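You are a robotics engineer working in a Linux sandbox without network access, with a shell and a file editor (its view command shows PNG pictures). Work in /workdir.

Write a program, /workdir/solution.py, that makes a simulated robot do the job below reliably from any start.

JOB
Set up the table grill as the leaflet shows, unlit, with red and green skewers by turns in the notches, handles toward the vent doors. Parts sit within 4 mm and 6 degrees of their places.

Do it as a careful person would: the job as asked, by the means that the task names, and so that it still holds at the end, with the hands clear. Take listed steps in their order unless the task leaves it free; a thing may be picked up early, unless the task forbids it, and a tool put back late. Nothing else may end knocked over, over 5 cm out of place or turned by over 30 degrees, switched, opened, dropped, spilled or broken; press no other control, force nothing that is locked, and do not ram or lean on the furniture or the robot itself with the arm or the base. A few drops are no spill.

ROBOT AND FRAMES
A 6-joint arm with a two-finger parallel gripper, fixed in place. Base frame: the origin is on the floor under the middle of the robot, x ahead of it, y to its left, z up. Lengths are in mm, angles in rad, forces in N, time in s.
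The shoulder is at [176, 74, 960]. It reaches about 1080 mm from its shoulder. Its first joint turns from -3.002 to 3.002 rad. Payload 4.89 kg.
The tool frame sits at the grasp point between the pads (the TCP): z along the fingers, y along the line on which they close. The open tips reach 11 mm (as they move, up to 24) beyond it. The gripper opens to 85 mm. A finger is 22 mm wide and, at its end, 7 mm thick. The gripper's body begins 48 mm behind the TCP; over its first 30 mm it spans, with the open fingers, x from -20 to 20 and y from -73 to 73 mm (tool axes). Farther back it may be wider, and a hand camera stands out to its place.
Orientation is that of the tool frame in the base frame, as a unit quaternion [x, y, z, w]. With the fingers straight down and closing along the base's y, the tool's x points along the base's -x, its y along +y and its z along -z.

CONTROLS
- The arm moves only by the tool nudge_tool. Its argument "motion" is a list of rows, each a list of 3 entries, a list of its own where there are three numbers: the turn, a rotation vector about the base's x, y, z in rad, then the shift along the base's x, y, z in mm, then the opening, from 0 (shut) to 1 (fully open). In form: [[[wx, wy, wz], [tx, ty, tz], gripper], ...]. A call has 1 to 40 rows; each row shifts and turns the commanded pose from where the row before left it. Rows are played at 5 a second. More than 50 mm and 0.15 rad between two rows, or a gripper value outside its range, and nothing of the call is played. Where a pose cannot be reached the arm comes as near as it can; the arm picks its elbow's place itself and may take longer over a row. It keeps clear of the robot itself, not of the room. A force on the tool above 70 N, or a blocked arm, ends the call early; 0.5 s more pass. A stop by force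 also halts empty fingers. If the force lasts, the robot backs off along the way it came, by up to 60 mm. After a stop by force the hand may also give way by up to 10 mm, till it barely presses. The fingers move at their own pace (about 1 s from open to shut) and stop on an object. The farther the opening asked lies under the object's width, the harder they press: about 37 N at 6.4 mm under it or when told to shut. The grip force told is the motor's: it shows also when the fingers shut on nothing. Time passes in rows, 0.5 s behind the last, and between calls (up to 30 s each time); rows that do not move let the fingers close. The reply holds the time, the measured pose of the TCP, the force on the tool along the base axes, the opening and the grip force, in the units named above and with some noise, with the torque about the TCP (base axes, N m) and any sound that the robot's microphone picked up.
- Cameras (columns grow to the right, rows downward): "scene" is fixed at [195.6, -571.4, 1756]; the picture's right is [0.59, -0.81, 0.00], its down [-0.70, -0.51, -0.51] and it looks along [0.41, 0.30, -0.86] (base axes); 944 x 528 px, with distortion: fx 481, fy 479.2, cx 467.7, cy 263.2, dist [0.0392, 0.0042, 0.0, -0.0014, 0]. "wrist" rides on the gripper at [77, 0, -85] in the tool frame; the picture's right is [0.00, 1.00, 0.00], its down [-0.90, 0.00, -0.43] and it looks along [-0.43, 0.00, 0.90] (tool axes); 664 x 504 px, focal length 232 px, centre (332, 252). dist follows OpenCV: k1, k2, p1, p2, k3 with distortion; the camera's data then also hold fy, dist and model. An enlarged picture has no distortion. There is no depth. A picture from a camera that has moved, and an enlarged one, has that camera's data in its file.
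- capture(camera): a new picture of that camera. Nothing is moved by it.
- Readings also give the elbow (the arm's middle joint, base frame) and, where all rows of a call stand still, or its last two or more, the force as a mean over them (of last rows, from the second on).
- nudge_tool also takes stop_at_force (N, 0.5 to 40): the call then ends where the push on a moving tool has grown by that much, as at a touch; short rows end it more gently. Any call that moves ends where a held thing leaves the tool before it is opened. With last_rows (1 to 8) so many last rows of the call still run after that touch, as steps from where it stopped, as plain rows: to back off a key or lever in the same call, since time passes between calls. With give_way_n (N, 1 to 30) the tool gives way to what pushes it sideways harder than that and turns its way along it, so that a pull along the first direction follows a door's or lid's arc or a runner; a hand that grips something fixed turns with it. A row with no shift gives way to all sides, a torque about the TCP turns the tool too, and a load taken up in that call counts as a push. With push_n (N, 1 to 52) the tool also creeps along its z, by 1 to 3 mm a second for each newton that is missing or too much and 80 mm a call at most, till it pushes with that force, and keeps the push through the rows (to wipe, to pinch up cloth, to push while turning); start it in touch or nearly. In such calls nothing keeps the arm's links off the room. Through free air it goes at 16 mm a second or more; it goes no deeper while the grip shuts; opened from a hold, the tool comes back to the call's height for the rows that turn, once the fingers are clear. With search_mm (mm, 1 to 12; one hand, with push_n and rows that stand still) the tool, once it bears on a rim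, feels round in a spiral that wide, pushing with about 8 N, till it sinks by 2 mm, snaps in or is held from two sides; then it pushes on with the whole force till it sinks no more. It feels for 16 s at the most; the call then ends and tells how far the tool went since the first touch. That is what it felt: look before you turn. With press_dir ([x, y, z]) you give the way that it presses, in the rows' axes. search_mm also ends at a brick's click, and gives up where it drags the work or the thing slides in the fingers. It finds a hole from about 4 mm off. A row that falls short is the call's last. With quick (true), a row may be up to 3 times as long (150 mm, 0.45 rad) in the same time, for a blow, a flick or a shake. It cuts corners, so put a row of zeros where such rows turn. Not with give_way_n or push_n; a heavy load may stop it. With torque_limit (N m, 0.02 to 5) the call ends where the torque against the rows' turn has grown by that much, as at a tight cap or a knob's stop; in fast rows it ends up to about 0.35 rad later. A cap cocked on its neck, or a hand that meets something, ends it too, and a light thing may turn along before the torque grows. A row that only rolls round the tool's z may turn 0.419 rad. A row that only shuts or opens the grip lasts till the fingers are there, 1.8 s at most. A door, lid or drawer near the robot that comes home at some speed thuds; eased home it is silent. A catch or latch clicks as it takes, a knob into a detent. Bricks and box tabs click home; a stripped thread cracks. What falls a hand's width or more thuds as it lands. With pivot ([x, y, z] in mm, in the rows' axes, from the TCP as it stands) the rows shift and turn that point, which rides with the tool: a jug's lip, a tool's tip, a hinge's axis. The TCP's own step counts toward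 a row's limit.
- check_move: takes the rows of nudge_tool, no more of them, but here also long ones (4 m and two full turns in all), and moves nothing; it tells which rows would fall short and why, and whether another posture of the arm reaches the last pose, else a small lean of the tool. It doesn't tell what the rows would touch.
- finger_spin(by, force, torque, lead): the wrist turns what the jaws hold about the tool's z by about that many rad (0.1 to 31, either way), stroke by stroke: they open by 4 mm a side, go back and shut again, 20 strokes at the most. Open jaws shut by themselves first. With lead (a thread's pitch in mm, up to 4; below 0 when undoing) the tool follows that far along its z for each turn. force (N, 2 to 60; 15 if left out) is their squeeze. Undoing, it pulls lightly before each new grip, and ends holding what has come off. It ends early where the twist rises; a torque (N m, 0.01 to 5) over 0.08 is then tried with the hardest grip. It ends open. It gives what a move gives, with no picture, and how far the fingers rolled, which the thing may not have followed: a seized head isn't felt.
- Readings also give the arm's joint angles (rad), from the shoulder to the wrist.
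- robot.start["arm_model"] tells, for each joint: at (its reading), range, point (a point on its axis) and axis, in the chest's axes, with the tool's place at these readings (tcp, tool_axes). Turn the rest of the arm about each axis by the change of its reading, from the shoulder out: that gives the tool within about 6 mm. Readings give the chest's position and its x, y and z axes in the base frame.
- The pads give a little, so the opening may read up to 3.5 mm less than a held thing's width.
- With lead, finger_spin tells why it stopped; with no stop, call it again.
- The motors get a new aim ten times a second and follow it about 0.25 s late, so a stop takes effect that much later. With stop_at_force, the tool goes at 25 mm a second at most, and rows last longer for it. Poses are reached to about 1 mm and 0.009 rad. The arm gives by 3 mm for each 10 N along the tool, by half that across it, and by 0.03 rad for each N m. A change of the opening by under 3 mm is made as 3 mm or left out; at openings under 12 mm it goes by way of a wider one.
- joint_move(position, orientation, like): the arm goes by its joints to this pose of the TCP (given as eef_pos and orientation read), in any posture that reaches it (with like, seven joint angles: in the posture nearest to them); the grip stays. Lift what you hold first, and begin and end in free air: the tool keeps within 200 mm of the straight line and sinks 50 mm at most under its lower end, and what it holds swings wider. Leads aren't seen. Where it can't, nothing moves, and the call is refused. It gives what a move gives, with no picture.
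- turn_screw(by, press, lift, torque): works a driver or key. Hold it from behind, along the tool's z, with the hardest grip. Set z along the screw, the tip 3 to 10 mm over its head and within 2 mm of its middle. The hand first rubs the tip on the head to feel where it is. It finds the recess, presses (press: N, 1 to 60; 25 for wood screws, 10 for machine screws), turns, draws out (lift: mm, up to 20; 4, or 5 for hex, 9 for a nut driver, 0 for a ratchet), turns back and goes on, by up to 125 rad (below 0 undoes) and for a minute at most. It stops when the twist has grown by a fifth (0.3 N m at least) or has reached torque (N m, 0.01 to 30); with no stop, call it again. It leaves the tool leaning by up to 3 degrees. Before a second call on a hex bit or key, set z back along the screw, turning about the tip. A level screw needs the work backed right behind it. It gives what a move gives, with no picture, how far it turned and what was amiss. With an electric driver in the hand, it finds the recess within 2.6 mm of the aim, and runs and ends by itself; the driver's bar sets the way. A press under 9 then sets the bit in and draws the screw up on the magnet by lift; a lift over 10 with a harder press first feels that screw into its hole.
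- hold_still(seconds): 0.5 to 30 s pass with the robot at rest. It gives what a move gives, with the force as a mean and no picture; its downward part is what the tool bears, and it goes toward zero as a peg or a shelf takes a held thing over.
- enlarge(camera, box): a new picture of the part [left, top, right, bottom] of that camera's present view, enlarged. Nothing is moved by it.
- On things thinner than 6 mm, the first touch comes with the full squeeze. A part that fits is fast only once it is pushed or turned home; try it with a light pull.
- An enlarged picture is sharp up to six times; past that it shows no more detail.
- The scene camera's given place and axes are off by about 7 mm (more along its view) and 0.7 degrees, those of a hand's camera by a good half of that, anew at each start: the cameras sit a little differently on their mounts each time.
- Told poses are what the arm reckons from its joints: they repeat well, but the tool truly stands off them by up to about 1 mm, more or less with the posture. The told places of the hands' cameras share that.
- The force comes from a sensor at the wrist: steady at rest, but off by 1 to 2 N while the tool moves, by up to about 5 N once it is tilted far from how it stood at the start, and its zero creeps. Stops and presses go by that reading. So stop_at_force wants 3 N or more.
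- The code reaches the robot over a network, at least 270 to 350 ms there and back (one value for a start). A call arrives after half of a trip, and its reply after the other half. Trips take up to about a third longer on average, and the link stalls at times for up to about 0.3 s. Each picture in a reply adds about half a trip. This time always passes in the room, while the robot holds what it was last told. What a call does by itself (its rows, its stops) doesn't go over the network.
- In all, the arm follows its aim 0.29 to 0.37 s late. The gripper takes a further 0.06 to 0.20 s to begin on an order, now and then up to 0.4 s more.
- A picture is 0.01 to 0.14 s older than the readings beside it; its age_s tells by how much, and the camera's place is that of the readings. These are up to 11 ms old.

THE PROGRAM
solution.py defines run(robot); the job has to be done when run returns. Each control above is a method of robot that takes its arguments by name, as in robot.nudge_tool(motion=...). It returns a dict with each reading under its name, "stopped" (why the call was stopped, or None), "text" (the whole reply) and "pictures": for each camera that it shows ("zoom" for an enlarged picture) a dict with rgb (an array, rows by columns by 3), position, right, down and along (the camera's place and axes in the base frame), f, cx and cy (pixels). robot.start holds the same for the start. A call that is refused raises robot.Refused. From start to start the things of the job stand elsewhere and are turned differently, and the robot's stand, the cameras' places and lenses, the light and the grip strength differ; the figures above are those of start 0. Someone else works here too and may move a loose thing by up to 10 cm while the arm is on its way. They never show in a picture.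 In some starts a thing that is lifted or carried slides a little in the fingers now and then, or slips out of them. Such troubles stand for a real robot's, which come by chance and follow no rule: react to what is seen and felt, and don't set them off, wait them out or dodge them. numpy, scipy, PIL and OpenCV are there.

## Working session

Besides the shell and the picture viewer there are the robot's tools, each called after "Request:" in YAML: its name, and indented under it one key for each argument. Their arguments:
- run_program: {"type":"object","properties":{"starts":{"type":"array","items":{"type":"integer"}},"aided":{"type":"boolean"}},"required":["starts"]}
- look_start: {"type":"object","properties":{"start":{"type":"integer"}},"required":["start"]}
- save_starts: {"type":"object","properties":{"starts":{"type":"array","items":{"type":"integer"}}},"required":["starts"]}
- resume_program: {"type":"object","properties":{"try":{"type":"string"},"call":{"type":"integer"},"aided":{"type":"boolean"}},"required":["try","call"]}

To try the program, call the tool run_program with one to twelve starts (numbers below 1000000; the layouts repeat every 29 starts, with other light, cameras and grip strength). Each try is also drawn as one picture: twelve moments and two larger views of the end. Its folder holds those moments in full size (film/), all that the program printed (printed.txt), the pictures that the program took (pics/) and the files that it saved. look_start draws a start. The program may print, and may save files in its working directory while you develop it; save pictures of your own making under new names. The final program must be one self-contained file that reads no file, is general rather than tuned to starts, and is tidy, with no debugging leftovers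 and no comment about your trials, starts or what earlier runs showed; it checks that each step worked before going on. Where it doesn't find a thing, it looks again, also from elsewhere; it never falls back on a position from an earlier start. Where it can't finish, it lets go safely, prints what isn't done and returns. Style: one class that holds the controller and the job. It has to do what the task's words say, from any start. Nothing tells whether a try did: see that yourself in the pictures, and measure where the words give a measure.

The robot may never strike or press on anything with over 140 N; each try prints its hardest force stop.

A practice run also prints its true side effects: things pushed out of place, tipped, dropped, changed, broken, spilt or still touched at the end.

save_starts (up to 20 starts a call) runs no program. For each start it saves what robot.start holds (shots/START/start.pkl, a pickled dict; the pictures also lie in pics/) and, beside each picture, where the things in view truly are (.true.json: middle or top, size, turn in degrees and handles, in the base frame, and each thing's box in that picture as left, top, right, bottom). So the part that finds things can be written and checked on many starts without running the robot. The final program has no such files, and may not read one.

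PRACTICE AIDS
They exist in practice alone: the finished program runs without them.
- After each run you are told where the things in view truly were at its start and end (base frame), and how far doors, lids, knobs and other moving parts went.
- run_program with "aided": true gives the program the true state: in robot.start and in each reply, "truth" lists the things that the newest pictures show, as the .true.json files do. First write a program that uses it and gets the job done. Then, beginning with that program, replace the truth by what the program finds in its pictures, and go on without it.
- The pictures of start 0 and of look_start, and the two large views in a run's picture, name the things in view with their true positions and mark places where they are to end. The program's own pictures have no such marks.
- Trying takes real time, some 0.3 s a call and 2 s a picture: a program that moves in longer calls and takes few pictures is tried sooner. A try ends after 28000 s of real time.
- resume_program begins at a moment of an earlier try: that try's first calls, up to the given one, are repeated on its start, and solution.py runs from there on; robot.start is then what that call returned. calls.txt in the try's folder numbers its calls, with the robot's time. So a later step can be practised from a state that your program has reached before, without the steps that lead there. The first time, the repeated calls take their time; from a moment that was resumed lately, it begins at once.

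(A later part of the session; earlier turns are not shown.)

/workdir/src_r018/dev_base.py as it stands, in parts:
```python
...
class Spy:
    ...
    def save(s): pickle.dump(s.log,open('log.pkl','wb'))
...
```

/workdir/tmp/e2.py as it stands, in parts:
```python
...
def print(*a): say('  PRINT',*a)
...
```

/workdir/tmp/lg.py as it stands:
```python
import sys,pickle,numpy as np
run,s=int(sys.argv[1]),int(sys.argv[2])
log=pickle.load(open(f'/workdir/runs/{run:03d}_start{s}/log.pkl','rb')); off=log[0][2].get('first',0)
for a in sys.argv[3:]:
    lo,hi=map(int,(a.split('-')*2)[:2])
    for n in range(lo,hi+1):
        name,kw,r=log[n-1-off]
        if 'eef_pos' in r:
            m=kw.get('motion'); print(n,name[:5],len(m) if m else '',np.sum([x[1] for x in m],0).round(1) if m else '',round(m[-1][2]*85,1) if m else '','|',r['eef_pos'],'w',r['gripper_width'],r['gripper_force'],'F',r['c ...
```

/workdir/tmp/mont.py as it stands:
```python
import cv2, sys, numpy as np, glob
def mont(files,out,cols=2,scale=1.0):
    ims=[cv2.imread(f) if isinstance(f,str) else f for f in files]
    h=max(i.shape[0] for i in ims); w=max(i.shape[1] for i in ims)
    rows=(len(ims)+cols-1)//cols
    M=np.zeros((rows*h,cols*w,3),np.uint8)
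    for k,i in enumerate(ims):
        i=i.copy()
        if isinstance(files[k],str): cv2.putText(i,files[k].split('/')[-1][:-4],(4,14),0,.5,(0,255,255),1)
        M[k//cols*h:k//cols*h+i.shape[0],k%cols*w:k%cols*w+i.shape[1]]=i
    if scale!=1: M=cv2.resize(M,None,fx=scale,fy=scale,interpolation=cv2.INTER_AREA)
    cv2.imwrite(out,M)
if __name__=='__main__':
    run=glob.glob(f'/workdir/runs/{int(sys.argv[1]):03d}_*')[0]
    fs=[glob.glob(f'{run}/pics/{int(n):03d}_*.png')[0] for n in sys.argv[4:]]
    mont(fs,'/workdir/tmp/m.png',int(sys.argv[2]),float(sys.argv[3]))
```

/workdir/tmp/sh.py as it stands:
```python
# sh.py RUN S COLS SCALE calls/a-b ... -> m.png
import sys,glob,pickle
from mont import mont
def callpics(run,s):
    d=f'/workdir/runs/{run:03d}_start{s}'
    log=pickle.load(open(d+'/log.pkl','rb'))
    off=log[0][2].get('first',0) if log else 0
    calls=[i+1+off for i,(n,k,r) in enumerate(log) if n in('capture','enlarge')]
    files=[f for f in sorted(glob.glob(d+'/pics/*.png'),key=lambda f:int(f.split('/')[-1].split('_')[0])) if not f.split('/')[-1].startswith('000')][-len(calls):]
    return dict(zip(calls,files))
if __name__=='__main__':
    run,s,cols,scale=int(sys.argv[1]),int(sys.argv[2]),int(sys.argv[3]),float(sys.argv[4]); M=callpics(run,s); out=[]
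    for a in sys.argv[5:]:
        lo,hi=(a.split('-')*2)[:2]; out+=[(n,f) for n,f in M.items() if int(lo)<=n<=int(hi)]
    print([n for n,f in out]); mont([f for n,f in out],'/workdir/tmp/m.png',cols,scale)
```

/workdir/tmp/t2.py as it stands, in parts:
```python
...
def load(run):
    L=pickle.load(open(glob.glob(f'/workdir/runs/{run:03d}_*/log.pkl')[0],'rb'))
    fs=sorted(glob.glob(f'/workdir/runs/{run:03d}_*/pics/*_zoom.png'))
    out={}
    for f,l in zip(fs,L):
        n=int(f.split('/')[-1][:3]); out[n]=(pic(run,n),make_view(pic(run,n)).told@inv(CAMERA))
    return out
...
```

Request:
run_program:
  starts: [67,71,73,63,59,61]
  aided: true

```text
start 67: the program ran to its end; ended at 1563 s after 717 calls; force stops 0; side effects: none; picture: runs/021_start67/film.png
truly, at the start (base frame, mm): table grill middle [721.0, -410.0, 803.0], turned -135.0 degrees; ash pan middle [1024.0, -92.0, 759.0], turned -1.0 degrees; fire grate middle [891.0, -240.0, 759.0], turned -45.0 degrees; glaze pot middle [781.0, -131.0, 774.0], turned -30.0 degrees; charcoal log middle [467.0, -438.0, 761.0], turned -151.0 degrees; charcoal log middle [422.0, -484.0, 761.0], turned -151.0 degrees; charcoal log middle [376.0, -529.0, 761.0], turned -151.0 degrees; charcoal log middle [331.0, -574.0, 761.0], turned -151.0 degrees; vent door middle [901.0, 48.0, 750.0], turned -93.0 degrees; vent door middle [811.0, -38.0, 753.0], turned -14.0 degrees; notched rail middle [585.0, -274.0, 759.0], turned -135.0 degrees; notched rail middle [613.0, -302.0, 759.0], turned -135.0 degrees; tuna skewer middle [606.0, -542.0, 758.0], turned -135.0 degrees; leek skewer middle [504.0, -644.0, 758.0], turned -135.0 degrees; tuna skewer middle [572.0, -576.0, 758.0],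 turned -135.0 degrees; leek skewer middle [470.0, -678.0, 758.0], turned -135.0 degrees
truly, at the end (base frame, mm): table grill middle [721.0, -410.0, 803.0], turned -135.0 degrees; ash pan middle [704.0, -392.0, 787.0], turned -135.0 degrees; fire grate middle [704.0, -393.0, 809.0], turned -135.0 degrees; glaze pot middle [780.0, -468.0, 840.0], turned -10.0 degrees; charcoal log middle [759.0, -365.0, 816.0], turned 127.0 degrees; charcoal log middle [679.0, -449.0, 816.0], turned 127.0 degrees; charcoal log middle [731.0, -337.0, 816.0], turned 127.0 degrees; charcoal log middle [648.0, -420.0, 816.0], turned 127.0 degrees; vent door middle [682.0, -286.0, 801.0], turned -135.0 degrees; vent door middle [597.0, -371.0, 801.0], turned -135.0 degrees; notched rail middle [670.0, -359.0, 859.0], turned -135.0 degrees; notched rail middle [736.0, -425.0, 859.0], turned -135.0 degrees; tuna skewer middle [648.0, -418.0, 864.0], turned -135.0 degrees; leek skewer middle [729.0, -337.0, 864.0], turned -135.0 degrees; tuna skewer middle [755.0, -310.0, 864.0], turned -135.0 degrees; leek skewer middle [675.0, -391.0, 864.0], turned -135.0 degrees

start 71: the program ran to its end; ended at 1029 s after 506 calls; force stops 0; side effects: none; picture: runs/021_start71/film.png
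truly, at the start (base frame, mm): table grill middle [706.0, 224.0, 803.0], turned -89.0 degrees; ash pan middle [780.0, 587.0, 759.0], turned -177.0 degrees; fire grate middle [702.0, 464.0, 759.0], turned 1.0 degrees; glaze pot middle [498.0, 424.0, 774.0], turned 147.0 degrees; charcoal log middle [550.0, 21.0, 761.0], turned -143.0 degrees; charcoal log middle [551.0, -43.0, 761.0], turned -143.0 degrees; charcoal log middle [552.0, -107.0, 761.0], turned -143.0 degrees; charcoal log middle [553.0, -171.0, 761.0], turned -143.0 degrees; vent door middle [519.0, 606.0, 775.0], turned -89.0 degrees; vent door middle [496.0, 523.0, 747.0], turned -89.0 degrees; notched rail middle [513.0, 220.0, 759.0], turned -89.0 degrees; notched rail middle [553.0, 221.0, 759.0], turned -89.0 degrees; tuna skewer middle [721.0, 49.0, 758.0], turned -89.0 degrees; leek skewer middle [724.0, -95.0, 758.0], turned -89.0 degrees; tuna skewer middle [722.0, 1.0, 758.0], turned -89.0 degrees; leek skewer middle [724.0, -143.0, 758.0], turned -89.0 degrees
truly, at the end (base frame, mm): table grill middle [706.0, 224.0, 803.0], turned -89.0 degrees; ash pan middle [683.0, 224.0, 787.0], turned -89.0 degrees; fire grate middle [682.0, 224.0, 809.0], turned -89.0 degrees; glaze pot middle [788.0, 225.0, 840.0], turned 111.0 degrees; charcoal log middle [700.0, 282.0, 816.0], turned 109.0 degrees; charcoal log middle [703.0, 165.0, 816.0], turned 109.0 degrees; charcoal log middle [660.0, 282.0, 816.0], turned 109.0 degrees; charcoal log middle [662.0, 164.0, 816.0], turned 109.0 degrees; vent door middle [590.0, 282.0, 800.0], turned -89.0 degrees; vent door middle [592.0, 162.0, 801.0], turned -89.0 degrees; notched rail middle [635.0, 222.0, 859.0], turned -89.0 degrees; notched rail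 middle [728.0, 225.0, 859.0], turned -89.0 degrees; tuna skewer middle [662.0, 166.0, 864.0], turned -89.0 degrees; leek skewer middle [658.0, 280.0, 864.0], turned -89.0 degrees; tuna skewer middle [657.0, 318.0, 864.0], turned -89.0 degrees; leek skewer middle [660.0, 204.0, 864.0], turned -89.0 degrees

start 73: the program ran to its end; ended at 1082 s after 436 calls; force stops 0; side effects: none; picture: runs/021_start73/film.png
truly, at the start (base frame, mm): table grill middle [593.0, -341.0, 803.0], turned -135.0 degrees; ash pan middle [912.0, -70.0, 759.0], turned -88.0 degrees; fire grate middle [763.0, -171.0, 759.0], turned -45.0 degrees; glaze pot middle [610.0, -62.0, 774.0], turned 56.0 degrees; charcoal log middle [338.0, -370.0, 761.0], turned -176.0 degrees; charcoal log middle [293.0, -415.0, 761.0], turned -176.0 degrees; charcoal log middle [248.0, -460.0, 761.0], turned -176.0 degrees; charcoal log middle [203.0, -505.0, 761.0], turned -176.0 degrees; vent door middle [737.0, 59.0, 775.0], turned -135.0 degrees; vent door middle [677.0, 35.0, 747.0], turned -131.0 degrees; notched rail middle [456.0, -205.0, 759.0], turned -135.0 degrees; notched rail middle [485.0, -233.0, 759.0], turned -135.0 degrees; tuna skewer middle [478.0, -473.0, 758.0], turned -135.0 degrees; leek skewer middle [376.0, -575.0, 758.0], turned -135.0 degrees; tuna skewer middle [444.0, -507.0, 758.0], turned -135.0 degrees; leek skewer middle [342.0, -609.0, 758.0], turned -135.0 degrees
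truly, at the end (base frame, mm): table grill middle [596.0, -340.0, 815.0], turned -135.0 degrees; ash pan middle [579.0, -324.0, 799.0], turned -135.0 degrees; fire grate middle [579.0, -322.0, 822.0], turned -135.0 degrees; glaze pot middle [612.0, -62.0, 780.0], turned 56.0 degrees; charcoal log middle [635.0, -294.0, 827.0], turned -135.0 degrees; charcoal log middle [553.0, -377.0, 830.0], turned -135.0 degrees; charcoal log middle [606.0, -266.0, 827.0], turned -135.0 degrees; charcoal log middle [524.0, -350.0, 830.0], turned -135.0 degrees; vent door middle [556.0, -217.0, 811.0], turned -135.0 degrees; vent door middle [451.0, -255.0, 795.0], turned -141.0 degrees; notched rail middle [458.0, -205.0, 771.0], turned -135.0 degrees; notched rail middle [487.0, -234.0, 771.0], turned -135.0 degrees; tuna skewer middle [481.0, -474.0, 775.0], turned -135.0 degrees; leek skewer middle [380.0, -576.0, 779.0], turned -134.0 degrees; tuna skewer middle [447.0, -508.0, 776.0], turned -135.0 degrees; leek skewer middle [346.0, -610.0, 780.0], turned -135.0 degrees

start 63: the program ran to its end; ended at 1067 s after 504 calls; force stops 0; side effects: none; picture: runs/021_start63/film.png
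truly, at the start (base frame, mm): table grill middle [585.0, -339.0, 803.0], turned -136.0 degrees; ash pan middle [917.0, -72.0, 759.0], turned -3.0 degrees; fire grate middle [757.0, -172.0, 759.0], turned -46.0 degrees; glaze pot middle [600.0, -82.0, 774.0], turned -93.0 degrees; charcoal log middle [330.0, -363.0, 761.0], turned -178.0 degrees; charcoal log middle [284.0, -408.0, 761.0], turned -178.0 degrees; charcoal log middle [238.0, -452.0, 761.0], turned -178.0 degrees; charcoal log middle [192.0, -497.0, 761.0], turned -178.0 degrees; vent door middle [710.0, 48.0, 761.0], turned -82.0 degrees; vent door middle [636.0, 11.0, 747.0], turned -93.0 degrees; notched rail middle [451.0, -200.0, 759.0], turned -136.0 degrees; notched rail middle [479.0, -229.0, 759.0], turned -136.0 degrees; tuna skewer middle [468.0, -469.0, 758.0], turned -136.0 degrees; leek skewer middle [364.0, -569.0, 758.0], turned -136.0 degrees; tuna skewer middle [433.0, -503.0, 758.0], turned -136.0 degrees; leek skewer middle [330.0, -603.0, 758.0], turned -136.0 degrees
truly, at the end (base frame, mm): table grill middle [585.0, -339.0, 803.0], turned -136.0 degrees; ash pan middle [567.0, -322.0, 787.0], turned 44.0 degrees; fire grate middle [568.0, -321.0, 809.0], turned -136.0 degrees; glaze pot middle [643.0, -399.0, 840.0], turned -109.0 degrees; charcoal log middle [624.0, -294.0, 816.0], turned 148.0 degrees; charcoal log middle [541.0, -377.0, 816.0], turned 148.0 degrees; charcoal log middle [596.0, -266.0, 816.0], turned 148.0 degrees; charcoal log middle [512.0, -347.0, 816.0], turned 148.0 degrees; vent door middle [461.0, -298.0, 801.0], turned -136.0 degrees; vent door middle [548.0, -214.0, 800.0], turned -136.0 degrees; notched rail middle [535.0, -287.0, 859.0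], turned -136.0 degrees; notched rail middle [600.0, -354.0, 859.0], turned -136.0 degrees; tuna skewer middle [512.0, -345.0, 864.0], turned -136.0 degrees; leek skewer middle [593.0, -265.0, 864.0], turned -136.0 degrees; tuna skewer middle [621.0, -239.0, 864.0], turned -136.0 degrees; leek skewer middle [539.0, -318.0, 864.0], turned -136.0 degrees

start 59: the program ran to its end; ended at 1048 s after 475 calls; force stops 0; side effects: none; picture: runs/021_start59/film.png
truly, at the start (base frame, mm): table grill middle [750.0, 120.0, 803.0], turned -90.0 degrees; ash pan middle [750.0, 495.0, 759.0], turned 0.0 degrees; fire grate middle [750.0, 360.0, 759.0], turned 0.0 degrees; glaze pot middle [542.0, 323.0, 774.0], turned 86.0 degrees; charcoal log middle [590.0, -80.0, 761.0], turned -106.0 degrees; charcoal log middle [590.0, -144.0, 761.0], turned -106.0 degrees; charcoal log middle [590.0, -208.0, 761.0], turned -106.0 degrees; charcoal log middle [590.0, -272.0, 761.0], turned -106.0 degrees; vent door middle [558.0, 569.0, 750.0], turned -24.0 degrees; vent door middle [570.0, 415.0, 775.0], turned -90.0 degrees; notched rail middle [557.0, 120.0, 759.0], turned -90.0 degrees; notched rail middle [597.0, 120.0, 759.0], turned -90.0 degrees; tuna skewer middle [762.0, -55.0, 758.0], turned -90.0 degrees; leek skewer middle [762.0, -199.0, 758.0], turned -90.0 degrees; tuna skewer middle [762.0, -103.0, 758.0], turned -90.0 degrees; leek skewer middle [823.0, -255.0, 758.0], turned 94.0 degrees
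truly, at the end (base frame, mm): table grill middle [750.0, 120.0, 803.0], turned -90.0 degrees; ash pan middle [726.0, 119.0, 787.0], turned -90.0 degrees; fire grate middle [725.0, 120.0, 809.0], turned -90.0 degrees; glaze pot middle [833.0, 121.0, 840.0], turned 79.0 degrees; charcoal log middle [746.0, 178.0, 816.0], turned -165.0 degrees; charcoal log middle [745.0, 61.0, 816.0], turned -165.0 degrees; charcoal log middle [705.0, 177.0, 816.0], turned -165.0 degrees; charcoal log middle [705.0, 62.0, 816.0], turned -165.0 degrees; vent door middle [634.0, 60.0, 800.0], turned -90.0 degrees; vent door middle [634.0, 180.0, 801.0], turned -90.0 degrees; notched rail middle [679.0, 120.0, 859.0], turned -90.0 degrees; notched rail middle [772.0, 120.0, 859.0], turned -90.0 degrees; tuna skewer middle [703.0, 63.0, 864.0], turned -90.0 degrees; leek skewer middle [704.0, 177.0, 864.0], turned -90.0 degrees; tuna skewer middle [702.0, 215.0, 864.0], turned -90.0 degrees; leek skewer middle [704.0, 101.0, 864.0], turned -90.0 degrees

start 61: the program ran to its end; ended at 925 s after 459 calls; force stops 0; side effects: none; picture: runs/021_start61/film.png
truly, at the start (base frame, mm): table grill middle [580.0, -339.0, 803.0], turned -135.0 degrees; ash pan middle [922.0, -66.0, 759.0], turned -117.0 degrees; fire grate middle [750.0, -170.0, 759.0], turned -45.0 degrees; glaze pot middle [608.0, -78.0, 774.0], turned -135.0 degrees; charcoal log middle [325.0, -368.0, 761.0], turned -174.0 degrees; charcoal log middle [280.0, -413.0, 761.0], turned -174.0 degrees; charcoal log middle [235.0, -458.0, 761.0], turned -174.0 degrees; charcoal log middle [190.0, -503.0, 761.0], turned -174.0 degrees; vent door middle [724.0, 61.0, 775.0], turned -135.0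 degrees; vent door middle [661.0, -3.0, 775.0], turned -135.0 degrees; notched rail middle [443.0, -203.0, 759.0], turned -135.0 degrees; notched rail middle [472.0, -231.0, 759.0], turned -135.0 degrees; tuna skewer middle [465.0, -471.0, 758.0], turned -135.0 degrees; leek skewer middle [363.0, -573.0, 758.0], turned -135.0 degrees; tuna skewer middle [431.0, -505.0, 758.0], turned -135.0 degrees; leek skewer middle [329.0, -607.0, 758.0], turned -135.0 degrees
truly, at the end (base frame, mm): table grill middle [580.0, -339.0, 803.0], turned -135.0 degrees; ash pan middle [563.0, -323.0, 787.0], turned -135.0 degrees; fire grate middle [563.0, -321.0, 809.0], turned -135.0 degrees; glaze pot middle [638.0, -398.0, 840.0], turned -150.0 degrees; charcoal log middle [619.0, -294.0, 816.0], turned -179.0 degrees; charcoal log middle [536.0, -378.0, 816.0], turned -179.0 degrees; charcoal log middle [589.0, -265.0, 816.0], turned -179.0 degrees; charcoal log middle [506.0, -350.0, 816.0], turned -179.0 degrees; vent door middle [456.0, -300.0, 800.0], turned -135.0 degrees; vent door middle [541.0, -215.0, 800.0], turned -135.0 degrees; notched rail middle [529.0, -289.0, 859.0], turned -135.0 degrees; notched rail middle [594.0, -354.0, 859.0], turned -135.0 degrees; tuna skewer middle [506.0, -347.0, 864.0], turned -135.0 degrees; leek skewer middle [587.0, -266.0, 864.0], turned -135.0 degrees; tuna skewer middle [614.0, -239.0, 864.0], turned -135.0 degrees; leek skewer middle [533.0, -320.0, 864.0], turned -135.0 degrees
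```

```bash
cd /workdir && cat tmp/rep.sh && bash tmp/rep.sh 21 220
```

```text
#!/bin/bash
# rep.sh RUN [width]: setbacks and verdicts
for d in /workdir/runs/$(printf %03d $1)_start*; do echo "== ${d##*_}"; grep -h "SETBACK\|SHOVE\| slide c\|VERDICT\|Traceback\|PRINT\|stopped:\|seated.*False\|sound\|heard" $d/dev.txt | grep -v "PRINT Setback\|grill is set up" | sed 's/^ *\[\([0-9]*\)\( t[0-9]*\)\?\]/\1/; s/  */ /g; s/; the commanded.*//; s/ | \(red\|gre\) ?//g; s/ |//g' | awk '{k=$0; sub(/^[0-9]+/,"",k); if(k!=p)print; p=k}' | cut -c1-${2:-200}; cat $d/printed.txt | tail -5; done
== start59
414 SHOVE red skewer 4.1 [174.68 58.53 10. 0. 0. 0.15] [174.68 58.53 10. 0. 0. 25.15] lean 20
VERDICT ash 1.0 fir 0.7 log 1.0 log 0.9 log 0.8 log 0.8 ven 1.0 ven 1.0 rai 0.3 rai 0.5 gla 1.2 red 2.1 gre 1.1 gre 1.1 red 1.6
== start61
400 SHOVE red skewer 4.0 [174.75 59.18 10. 0. 0. 0.19] [174.75 59.18 10. 0. 0. 25.19] lean 20
VERDICT ash 2.2[0.7, 2.1, -0.0] fir 1.1 log 1.9 log 2.1 log 1.0 log 2.4[2.1, 0.9, -0.5] ven 0.9 ven 0.9 rai 0.9 rai 0.9 gla 1.0 red 1.0 gre 1.1 gre 1.3 red 1.4
== start63
76 SETBACK the log has moved
122 stopped: stopped in row 2: the held thing left the tool
173 seated log 1 False 0.5 [-5.05 0.05 0.01 -0.01 0.02 -0.13]
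443 SHOVE red skewer 4.1 [174.79 59.19 10. 0. -0. 0.25] [174.79 59.19 10. 0. -0. 25.25] lean 20
VERDICT ash 1.3 fir 0.9 log 1.4 log 2.2 log 1.1 log 0.6 ven 0.8 t4 ven 0.9 rai 0.4 rai 0.3 gla 1.5 red 1.1 gre 1.3 gre 1.2 red 1.1
== start67
135 seated log 1 False 0.49 [-0.89 3.38 -0.01 -0.01 0.02 -0.17]
139 seated log 2 False 0.67 [-0.47 3.73 -0.78 0.67 -0.65 -0.36]
139 slide c5.5 in 4.4@33 out 3.0@30 [57.53 24.03 67.72 0.67 -0.65 -0.36]
145 stopped: stopped in row 4: the held thing left the tool
265 SETBACK found no way to take the vent door
376 stopped: stopped in row 3: the held thing left the tool
376 SETBACK the rail slipped out of the fingers
396 stopped: stopped in row 3: the held thing left the tool
396 SETBACK the rail slipped out of the fingers
415 stopped: stopped in row 4: the held thing left the tool
415 SETBACK the rail slipped out of the fingers
530 stopped: stopped in row 9: the held thing left the tool
530 heard: thud
530 SETBACK the green skewer slipped out of the fingers
574 stopped: stopped in row 5: the held thing left the tool
574 SETBACK the red skewer slipped out of the fingers
597 stopped: stopped in row 5: the held thing left the tool
597 SETBACK the red skewer slipped out of the fingers
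655 SHOVE red skewer 4.1 [174.57 58.9 10. 0. -0. 0.18] [174.57 58.9 10. 0. -0. 25.18] lean 20
VERDICT ash 1.0 fir 1.1 log 1.1 log 3.0[-1.1, 2.8, -0.5] log 1.2 log 0.7 ven 0.9 ven 0.8 rai 0.5 rai 0.8 gla 1.1 red 1.1 gre 1.2 gre 1.1 red 1.0
== start71
48 SETBACK the fire grate has moved
444 SHOVE red skewer 4.0 [174.79 58.7 10. 0. 0. 0.2 ] [174.79 58.7 10. 0. 0. 25.2 ] lean 20
VERDICT ash 1.9 fir 1.2 log 0.7 log 1.0 log 1.2 log 1.1 ven 0.7 ven 0.8 rai 0.9 rai 0.5 gla 0.7 red 1.6 gre 1.4 gre 1.1 red 1.4
== start73
105 SETBACK the fingers didn't get the log
279 SETBACK the grill isn't where it was
342 seated vent door 1 False 0.62 [-0.63 2.17 1.67 -0.9 0.06 -0.31]
346 seated vent door 2 False 0.64 [ 3.35 5.8 1.65 2.97 -0.75 -1.33]
357 SETBACK the grill isn't where it was
362 SETBACK the arm didn't get there (None)
370 heard: thud
405 SETBACK found no vent door
424 SETBACK the fingers touched something on their way down
 PRINT Not in place: vent door, rail, rail, glaze pot, red skewer, green skewer, red skewer, green skewer, red skewer, green skewer
VERDICT ash 2.1 fir 0.6 log 3.7[-2.3, -2.5, -1.5] log 3.9[-1.7, 3.1, 1.5] t88 log 3.1[0.1, -2.7, -1.5] log 4.1[1.3, 3.6, 1.5] t88 ven 6.2[5.8, -2.0, -1.3] ven ? rai ? rai ? gla ?
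```

View /workdir/runs/021_start73/film.png

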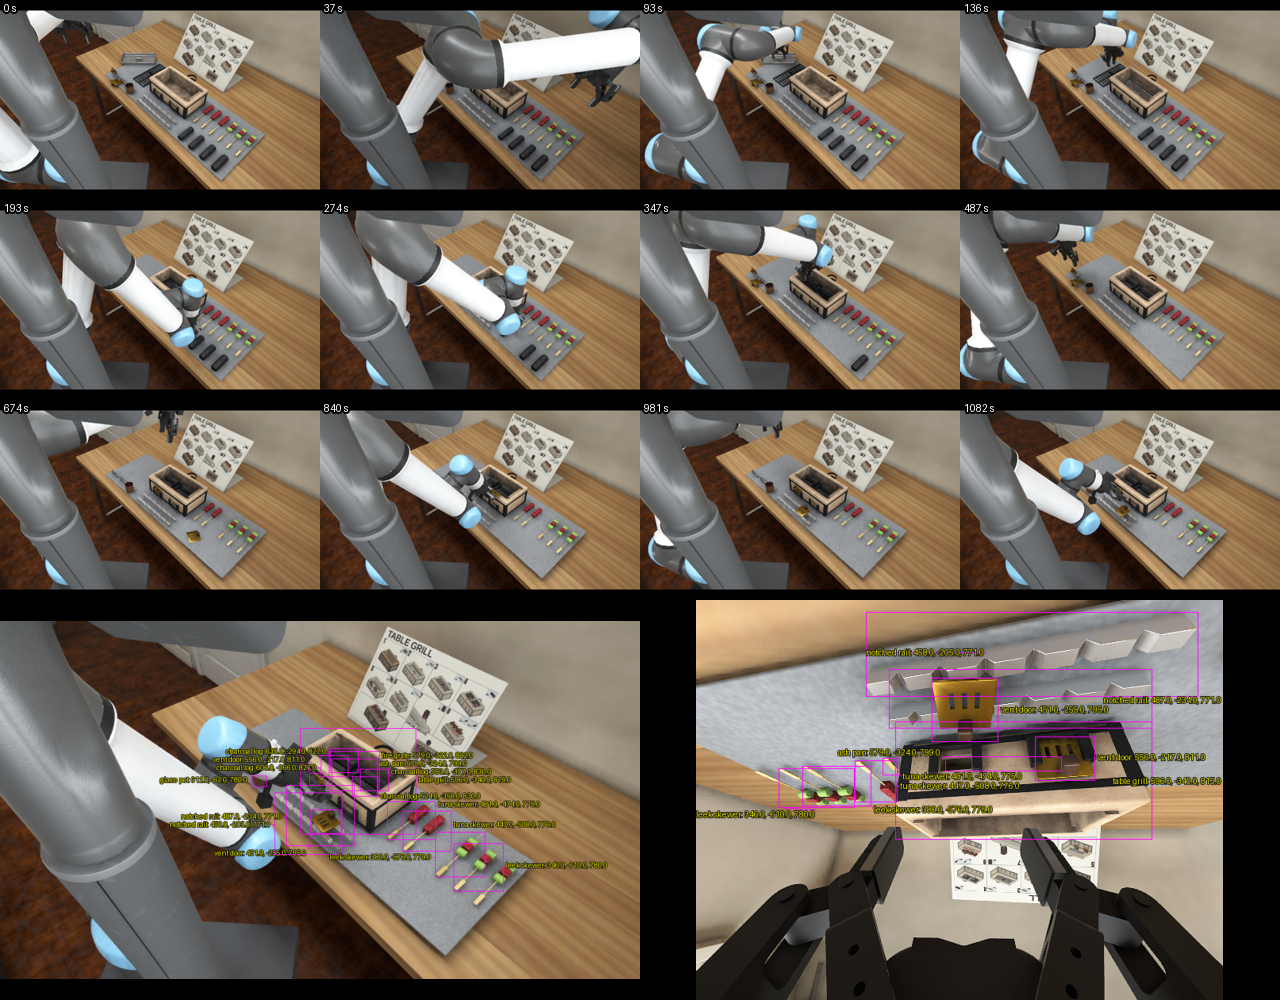

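```bash
cd /workdir && cat tmp/dv.sh; bash tmp/dv.sh 21 73 195 436 190 | head -120
```

```text
#!/bin/bash
# dv.sh RUN S from to
awk -v a=$3 -v b=$4 '{n=$0; sub(/^ *\[/,"",n); n=n+0; if(n>=a&&n<=b) print}' /workdir/runs/$(printf %03d $1)_start$2/dev.txt | sed 's/^ *\[\([0-9]*\) t[0-9]*\]/\1/; s/  */ /g; s/\[ /[/g' | cut -c1-${5:-170}
200 search_grill [(array([-385.44, -143.8 , 0.29, 2.23, 0.1 , -0.42]), np.float64(0.56))]
204 locate [-327.59 -152.46 1.97 72.33 1.26 4.46] 0.84
208 locate [-384.94 -145.23 0.06 0.19 -0.5 -0.26] 0.54
208 plan c2.3 w16 lean 35/36 roll 0.7/0.1 in 6.2 out 5.0@26 lift 0 at [-384.94 -145.23 0.06]
210 approach 0.65 [0. -0. 0. 0. -0. 0.]
216 picked width 16.0 cmd 0.0 N 21.9
218 regard 0.81 slide [-0.11 -0.16 0.36 0.01 -1.3 0.31]
219 grill 0.8 [-0.15 0.51 0.38 0.08]
221 regard 0.79 slide [0.05 -0.03 -0.01 -0.02 0.01 0.03]
222 grill 0.81 [-0.11 0.35 0.25 0.09]
229 lower True 41.9 went [-0.2 -0.1 -39.3] F [0.4, -1.4, 0.8] thing [-59.44 -79.71 26.3 1.08 -0.19 -0.27]
234 seated vent door 1 True 0.81 [0.82 0.39 0.49 0.97 -0.01 -0.27]
234 INSTALL vent door [60. -80.2]
234 plan c2.8 w56 lean 47/65 roll 0.6/0.0 in 6.2 out 5.0@66 lift 0 at [-327.59 -152.46 1.97]
236 approach 0.57 [0. 0. 0. -0. -0. -0.]
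242 picked width 56.0 cmd 0.0 N 21.1
244 regard 0.69 slide [-1.02 -0.19 -1.94 -0.82 -12.62 1.15]
246 lower False 25 went [-0.2 -0.2 -24.9] F [-1.7, 0.9, 1.2] thing [226.21 -142.88 0.98 -38.99 10.51 -28.47]
250 INSTALL vent door [60. -80.2]
254 locate [222.14 -148.23 2.77 -88.44 23.26 -24.14] 0.77
254 plan c2.9 w16 lean 56/36 roll 0.0/-0.1 in 6.2 out 5.0@26 lift 0 at [222.14 -148.23 2.77]
256 approach 0.7 [0. 0. 0. -0. 0. -0.]
262 picked width 16.0 cmd 0.0 N 21.7
264 regard 0.79 slide [-0.54 -0.04 -0.28 -0.03 -0.97 -0.07]
265 grill 0.79 [-0.16 0.2 -0.02 0.15]
267 regard 0.8 slide [0.11 -0.04 -0.18 -0.05 0.03 0.01]
268 grill 0.81 [-0.43 0.08 -0.09 0.12]
275 lower True 41.8 went [-0.4 -0.8 -21.3] F [1.9, 0.1, -1.5] thing [58.08 -80.18 44.03 1.19 0.27 0.41]
276 lower True 20.5 went [-0.5 0.2 -4.6] F [3.4, 2.5, 1.5] thing [57.7 -79.61 39.59 1.53 0.1 0.53]
278 regard 0.66 slide [-0.5 0.55 -0.79 -1.13 0.66 0.51]
279 SETBACK the grill isn't where it was
279 INSTALL vent door [60. -80.2]
281 regard 0.58 slide [-0.01 -0.53 0.48 0.27 -0.39 -0.28]
283 lower True 25 went [0.3 -0.1 -6.5] F [-1.2, 0.9, 0.2] thing [222.58 -148.03 21.29 -88.23 23.07 -23.99]
309 stock red s:0.53 red s:0.46 green:0.45 rail:0.45 green:0.43 rail:0.42 vent :0.31 green:0.30
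313 locate [231.41 -137.42 7.26 -85.47 21.64 -23.83] 0.76
313 plan c2.7 w16 lean 59/29 roll 0.0/-0.1 in 5.6 out 5.0@26 lift 0 at [231.41 -137.42 7.26]
315 approach 0.75 [0. 0. 0. -0. 0. 0.]
321 picked width 16.0 cmd 0.0 N 21.8
323 regard 0.77 slide [-0.31 -0.27 -1. -0.5 1.73 1.87]
324 grill 0.44 [1.82 1.86 1.11 0.67]
326 regard 0.76 slide [-0.15 -0.02 -0.05 0.01 0.82 0.39]
327 grill 0.43 [2.13 1.34 1.38 0.45]
329 regard 0.79 slide [0.18 0.03 0.03 -0.04 -0.85 0.34]
330 grill 0.42 [1.92 1.63 1.37 0.67]
337 lower True 41.1 went [1. 0.5 -37.8] F [0.5, -1.7, 0.9] thing [63.57 -77.52 28.23 1.17 0.12 0.39]
342 seated vent door 1 False 0.62 [-0.63 2.17 1.67 -0.9 0.06 -0.31]
342 INSTALL vent door [60. -80.2]
346 locate [63.85 -78.33 26.61 -0.28 -0.84 -2.04] 0.56
346 seated vent door 2 False 0.64 [3.35 5.8 1.65 2.97 -0.75 -1.33]
346 plan c2.6 w16 lean 24/21 roll -0.0/-0.1 in 4.7 out 5.0@26 lift 0 at [63.35 -74.43 27.25]
348 approach 0.67 [0. 0. 0. 0. -0. -0.]
354 picked width 16.3 cmd 0.0 N 22.2
356 regard 0.77 slide [-0.4 -0.05 -1.75 -0.88 5.12 1.68]
357 SETBACK the grill isn't where it was
357 INSTALL vent door [60. -80.2]
360 regard 0.18 slide [-0. -0. 0. -0. -0. -0.]
362 SETBACK the arm didn't get there (None)
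362 INSTALL vent door [60. -80.2]
364 regard 0.17 slide [-0. -0. 0. -0. -0. -0.]
367 lower True 25 went [0. 0.5 -7.8] F [0.3, -0.8, -0.5] thing [63.1 -73.47 44.74 4.58 -0.89 -1.17]
 [370] heard: thud
393 stock green:0.61 red s:0.58 green:0.54 red s:0.54 rail:0.46 rail:0.45
399 search_grill []
405 search_grill []
405 SETBACK found no vent door
405 INSTALL vent door [60. -80.2]
415 stock red s:0.54 red s:0.53 green:0.44 rail:0.43 green:0.39 vent :0.35 green:0.32
419 locate [45.09 -163.56 25.67 7.04 125.26 121.71] 0.73
419 plan c4.4 w56 lean 53/67 roll 0.1/0.3 in 10.0 out 5.0@66 lift 0 at [45.09 -163.56 25.67]
421 approach 0.68 [-0. 0. 0. 0. -0. 0.]
424 SETBACK the fingers touched something on their way down
424 INSTALL vent door [60. -80.2]
429 locate [44.91 -163.67 26.47 6.28 126.35 120.19] 0.7
429 plan c5.9 w56 lean 42/70 roll 0.1/0.1 in 10.0 out 5.0@66 lift 0 at [44.91 -163.67 26.47]
431 approach 0.74 [-0. 0. 0. 0. -0. -0.]
434 lower True 42.0 went [0.5 0.6 -36.5] F [0.5, 0.2, 2.8]
434 SETBACK the fingers touched something on their way down
```

```bash
cd /workdir && python3 tmp/lg.py 21 73 243-284 | cut -c1-230; ls runs/021_start73 runs/021_start73/film
```

```text
243 nudge 30 [-338.3 -468.    20.3] 0.0 | [322.7, -420.0, 816.3] w 56.0 20.3 F [-1.3, 1.1, 0.9] [-0.27, -0.17, -0.18] 
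245 nudge 3 [ 0.9  1.1 -7.1] 0.0 | [323.8, -418.8, 809.4] w 56.0 20.8 F [-1.5, 1.0, 0.9] [-0.23, -0.15, -0.23] 
246 nudge 10 [  0.   0. -25.] 0.0 | [323.8, -418.5, 784.5] w 56.0 21.0 F [-1.7, 0.9, 1.2] [-0.29, -0.16, -0.24] 
247 nudge 2 [0. 0. 0.] 66.0 | [323.8, -418.5, 784.5] w 65.9 0.1 F [-1.7, 0.9, 1.8] [-0.29, -0.16, -0.24] 
248 nudge 4 [ 0.  0. 18.] 66.0 | [324.4, -418.8, 802.5] w 65.9 0.1 F [-1.9, 1.1, 0.8] [-0.12, -0.13, -0.3] 
249 nudge 6 [ 0.   0.  86.1] 66.0 | [324.3, -418.8, 888.5] w 65.9 0.1 F [-1.9, 1.2, 1.0] [-0.17, -0.14, -0.28] 
250 nudge 2 [0. 0. 0.] 85.0 | [324.4, -418.8, 888.5] w 85.1 0.1 F [-1.7, 1.0, 1.1] [-0.17, -0.13, -0.27] 
251 nudge 20 [ -3.1  13.8 -41.4] 85.0 | [321.2, -405.2, 847.0] w 85.1 0.1 F [-0.1, -0.3, 0.8] [0.04, -0.02, 0.01] 
253 nudge 18 [-4.4 -3.5  0.1] 85.0 | [317.4, -409.1, 846.9] w 85.1 0.1 F [-0.4, -0.3, 0.5] [0.04, -0.07, 0.03] 
255 nudge 22 [ 11.4 -26.8  -4.8] 85.0 | [328.4, -436.1, 842.6] w 85.1 0.1 F [-1.2, 0.7, 1.7] [-0.25, -0.19, -0.17] 
257 nudge 2 [0. 0. 0.] 36.0 | [328.4, -436.1, 842.7] w 35.5 0.0 F [-1.4, 0.8, 1.5] [-0.24, -0.2, -0.18] 
258 nudge 3 [  0.8   0.1 -23.8] 36.0 | [329.2, -436.1, 818.9] w 35.5 0.1 F [-1.0, 1.1, 1.3] [-0.25, -0.17, -0.13] 
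259 nudge 9 [  0.   0. -42.] 36.0 | [329.2, -436.0, 776.5] w 35.5 0.1 F [-1.4, 0.9, 1.2] [-0.25, -0.16, -0.15] 
260 nudge 2 [0. 0. 0.] 12.0 | [329.2, -436.0, 776.7] w 16.0 22.1 F [-1.8, 1.0, 1.2] [-0.26, -0.18, -0.16] 
261 nudge 2 [0. 0. 0.] 0.0 | [329.2, -436.0, 776.7] w 16.0 22.0 F [-1.8, 0.9, 1.0] [-0.22, -0.18, -0.18] 
262 nudge 4 [ 0.  0. 25.] 0.0 | [329.1, -435.9, 801.3] w 16.0 21.7 F [-1.3, 0.4, 0.3] [-0.17, -0.16, -0.2] 
263 nudge 25 [120.2 152.3  84. ] 0.0 | [449.9, -283.0, 885.3] w 16.0 21.6 F [0.2, -1.1, -0.1] [0.18, 0.12, 0.08] 
266 nudge 2 [-0.4 -0.8 -8.2] 0.0 | [449.2, -283.9, 877.0] w 16.0 22.1 F [0.4, -1.3, 0.0] [0.2, 0.16, 0.09] 
269 nudge 2 [ 0.4  0.2 -0.2] 0.0 | [449.3, -283.8, 877.0] w 16.0 21.8 F [0.4, -1.0, 0.2] [0.19, 0.18, 0.08] 
270 nudge 2 [ 7.6 -7.  -3.2] 0.0 | [457.3, -290.4, 873.7] w 16.0 22.1 F [0.0, -0.9, -0.2] [0.16, 0.12, 0.08] 
271 nudge 2 [-0.4 -0.4  0.1] 0.0 | [457.1, -290.4, 874.4] w 16.0 21.3 F [0.0, -1.0, -0.1] [0.17, 0.1, 0.1] 
272 nudge 2 [-0.2 -0.4 -0.6] 0.0 | [457.1, -290.9, 873.2] w 16.0 21.9 F [-0.9, 0.2, -0.1] [0.27, 0.12, 0.07] 
273 nudge 2 [-0.2  0.1  0.6] 0.0 | [456.9, -291.1, 874.0] w 16.0 21.7 F [-0.8, -0.9, -0.6] [0.2, 0.11, 0.08] 
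274 nudge 2 [ 0.   0.3 -0.2] 0.0 | [457.8, -290.6, 874.1] w 16.0 21.5 F [2.7, 1.8, 0.4] [0.36, -0.02, 0.19] 
275 nudge 15 [  0.    0.  -41.8] 0.0 | [457.5, -289.7, 852.8] w 16.0 22.1 F [1.9, 0.1, -1.5] [0.25, 0.0, 0.16] stopped in row 10: the force on the tool changed by as much 
276 nudge 14 [  0.    0.  -20.5] 0.0 | [458.0, -289.5, 848.2] w 16.0 21.3 F [3.4, 2.5, 1.5] [0.22, 0.03, 0.18] stopped in row 9: the force on the tool changed by as much a
277 nudge 4 [-1.1 -1.3 28.6] 0.0 | [456.2, -290.8, 876.5] w 16.3 21.7 F [3.5, 1.4, -2.1] [0.34, -0.1, 0.21] 
280 nudge 25 [-128.1 -143.2  -69.5] 0.0 | [327.6, -436.4, 806.8] w 16.0 22.0 F [-1.3, 0.8, 0.8] [-0.23, -0.19, -0.17] 
282 nudge 2 [ 2.   1.4 -4.8] 0.0 | [329.4, -435.0, 802.4] w 16.0 21.8 F [-1.2, 0.5, 0.8] [-0.21, -0.18, -0.17] 
283 nudge 10 [  0.   0. -25.] 0.0 | [329.1, -435.1, 795.9] w 16.0 21.6 F [-1.2, 0.9, 0.2] [-0.18, -0.16, -0.16] stopped in row 4: the force on the tool changed by as much a
284 nudge 2 [0. 0. 0.] 36.0 | [329.1, -435.2, 796.0] w 36.5 0.1 F [-1.1, 0.6, 0.6] [-0.13, -0.14, -0.16] 
runs/021_start73:
cal.pkl
calls.txt
dev.txt
film
film.png
log.pkl
pics
printed.txt
snap0012.pkl
snap0050.pkl
snap0076.pkl
snap0098.pkl
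snap0105.pkl
snap0138.pkl
snap0159.pkl
snap0180.pkl
snap0184.pkl
snap0234.pkl
snap0250.pkl
snap0279.pkl
snap0342.pkl
snap0357.pkl
snap0362.pkl
snap0405.pkl
snap0424.pkl
solution.py
verdict.pkl

runs/021_start73/film:
00_0s.png
01_37s.png
02_93s.png
03_136s.png
04_193s.png
05_274s.png
06_347s.png
07_487s.png
08_674s.png
09_840s.png
10_981s.png
11_1082s.png
```

```bash
cd /workdir/tmp && python3 sh.py 21 73 2 0.9 265 268 278 279 && python3 -c "
from PIL import Image
a=Image.open('/workdir/runs/021_start73/film/07_487s.png');b=Image.open('/workdir/runs/021_start73/film/08_674s.png');print(a.size)
w,h=a.size
m=Image.new('RGB',(w,2*h));m.paste(a,(0,0));m.paste(b,(0,h));m.save('/workdir/tmp/m2.png')"; grep -n "^27[0-9] \|^26[3-9] " ../runs/021_start73/calls.txt | cut -c1-200
```

```text
[265, 268, 278, 279]
(640, 400)
263:263 630.8 s nudge_tool
264:264 631.1 s enlarge
265:265 632.1 s enlarge
266:266 633.7 s nudge_tool
267:267 634.0 s enlarge
268:268 635.0 s enlarge
269:269 636.6 s nudge_tool
270:270 638.0 s nudge_tool
271:271 639.3 s nudge_tool
272:272 640.8 s nudge_tool
273:273 642.3 s nudge_tool
274:274 643.6 s nudge_tool
275:275 646.5 s nudge_tool
276:276 649.0 s nudge_tool
277:277 650.8 s nudge_tool
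278:278 651.1 s enlarge
279:279 652.0 s enlarge
```

View /workdir/tmp/m.png

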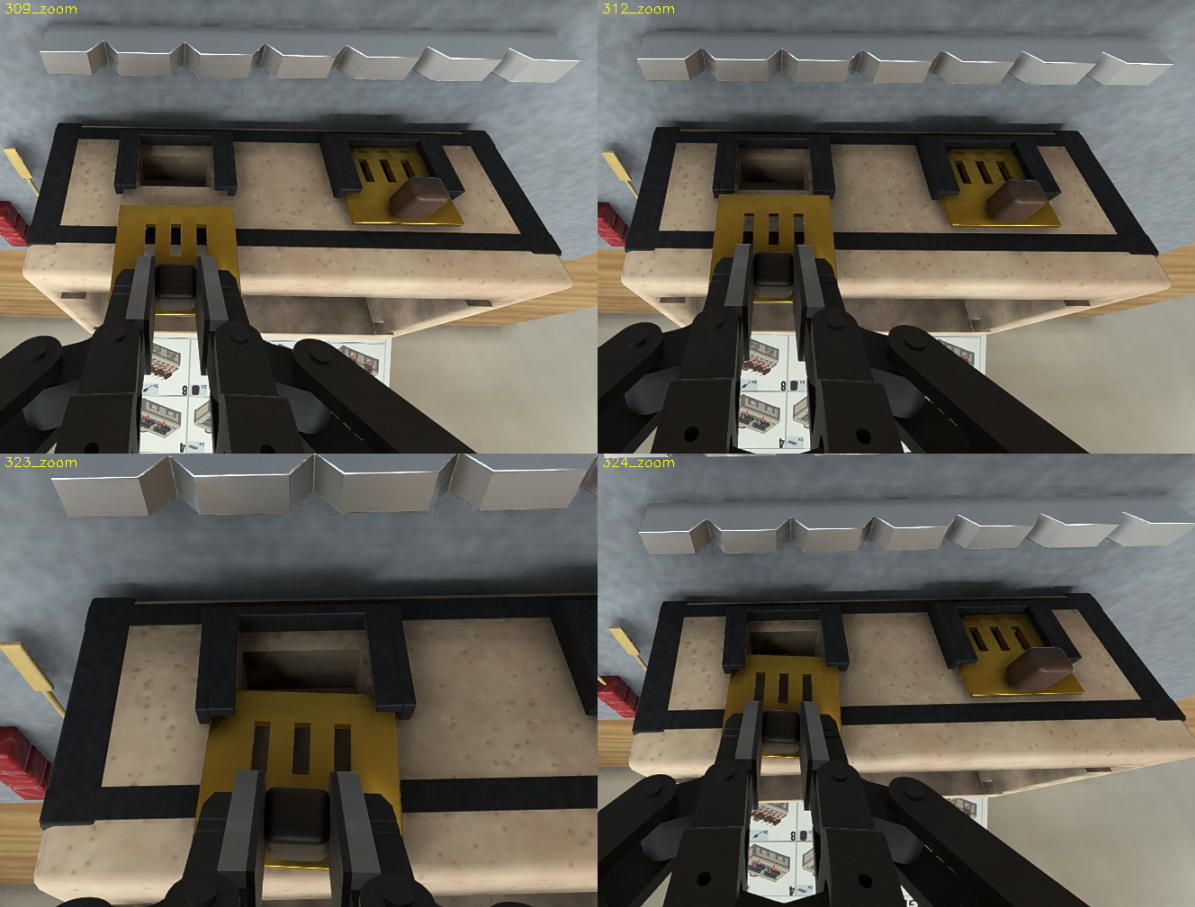

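View /workdir/tmp/m2.png

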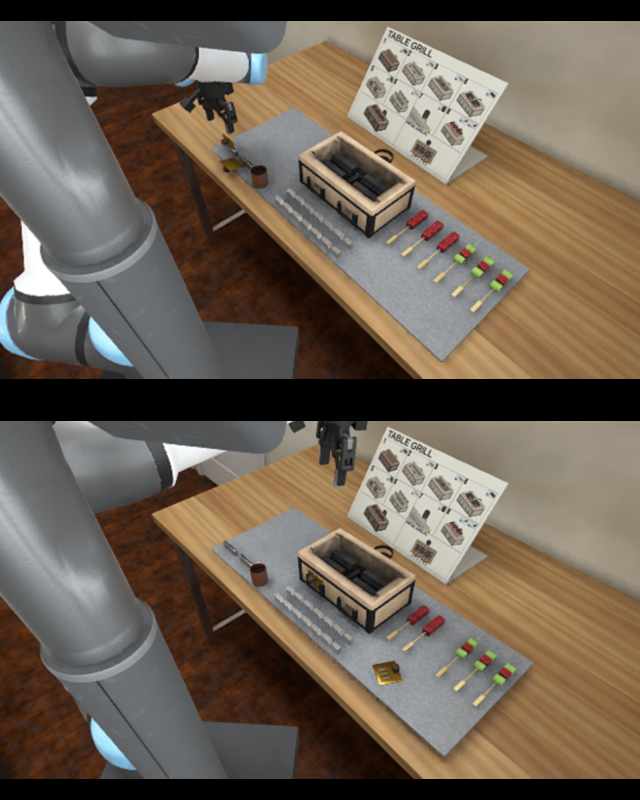

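```bash
cd /workdir/tmp && cat sh.py | head -30; python3 sh.py 21 73 4 0.55 244 252 254 256 281 286 288 290 298 300 302 304; python3 - <<'E'
import pickle
L=pickle.load(open('/workdir/runs/021_start73/log.pkl','rb'))
print(type(L),len(L)); print({k:(type(v)) for k,v in (L[270].items() if isinstance(L[270],dict) else enumerate(L[270]))})
E
```

```text
# sh.py RUN S COLS SCALE calls/a-b ... -> m.png
import sys,glob,pickle
from mont import mont
def callpics(run,s):
    d=f'/workdir/runs/{run:03d}_start{s}'
    log=pickle.load(open(d+'/log.pkl','rb'))
    off=log[0][2].get('first',0) if log else 0
    calls=[i+1+off for i,(n,k,r) in enumerate(log) if n in('capture','enlarge')]
    files=[f for f in sorted(glob.glob(d+'/pics/*.png'),key=lambda f:int(f.split('/')[-1].split('_')[0])) if not f.split('/')[-1].startswith('000')][-len(calls):]
    return dict(zip(calls,files))
if __name__=='__main__':
    run,s,cols,scale=int(sys.argv[1]),int(sys.argv[2]),int(sys.argv[3]),float(sys.argv[4]); M=callpics(run,s); out=[]
    for a in sys.argv[5:]:
        lo,hi=(a.split('-')*2)[:2]; out+=[(n,f) for n,f in M.items() if int(lo)<=n<=int(hi)]
    print([n for n,f in out]); mont([f for n,f in out],'/workdir/tmp/m.png',cols,scale)
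[244, 252, 254, 256, 281]
<class 'list'> 436
{0: <class 'str'>, 1: <class 'dict'>, 2: <class 'dict'>}
```

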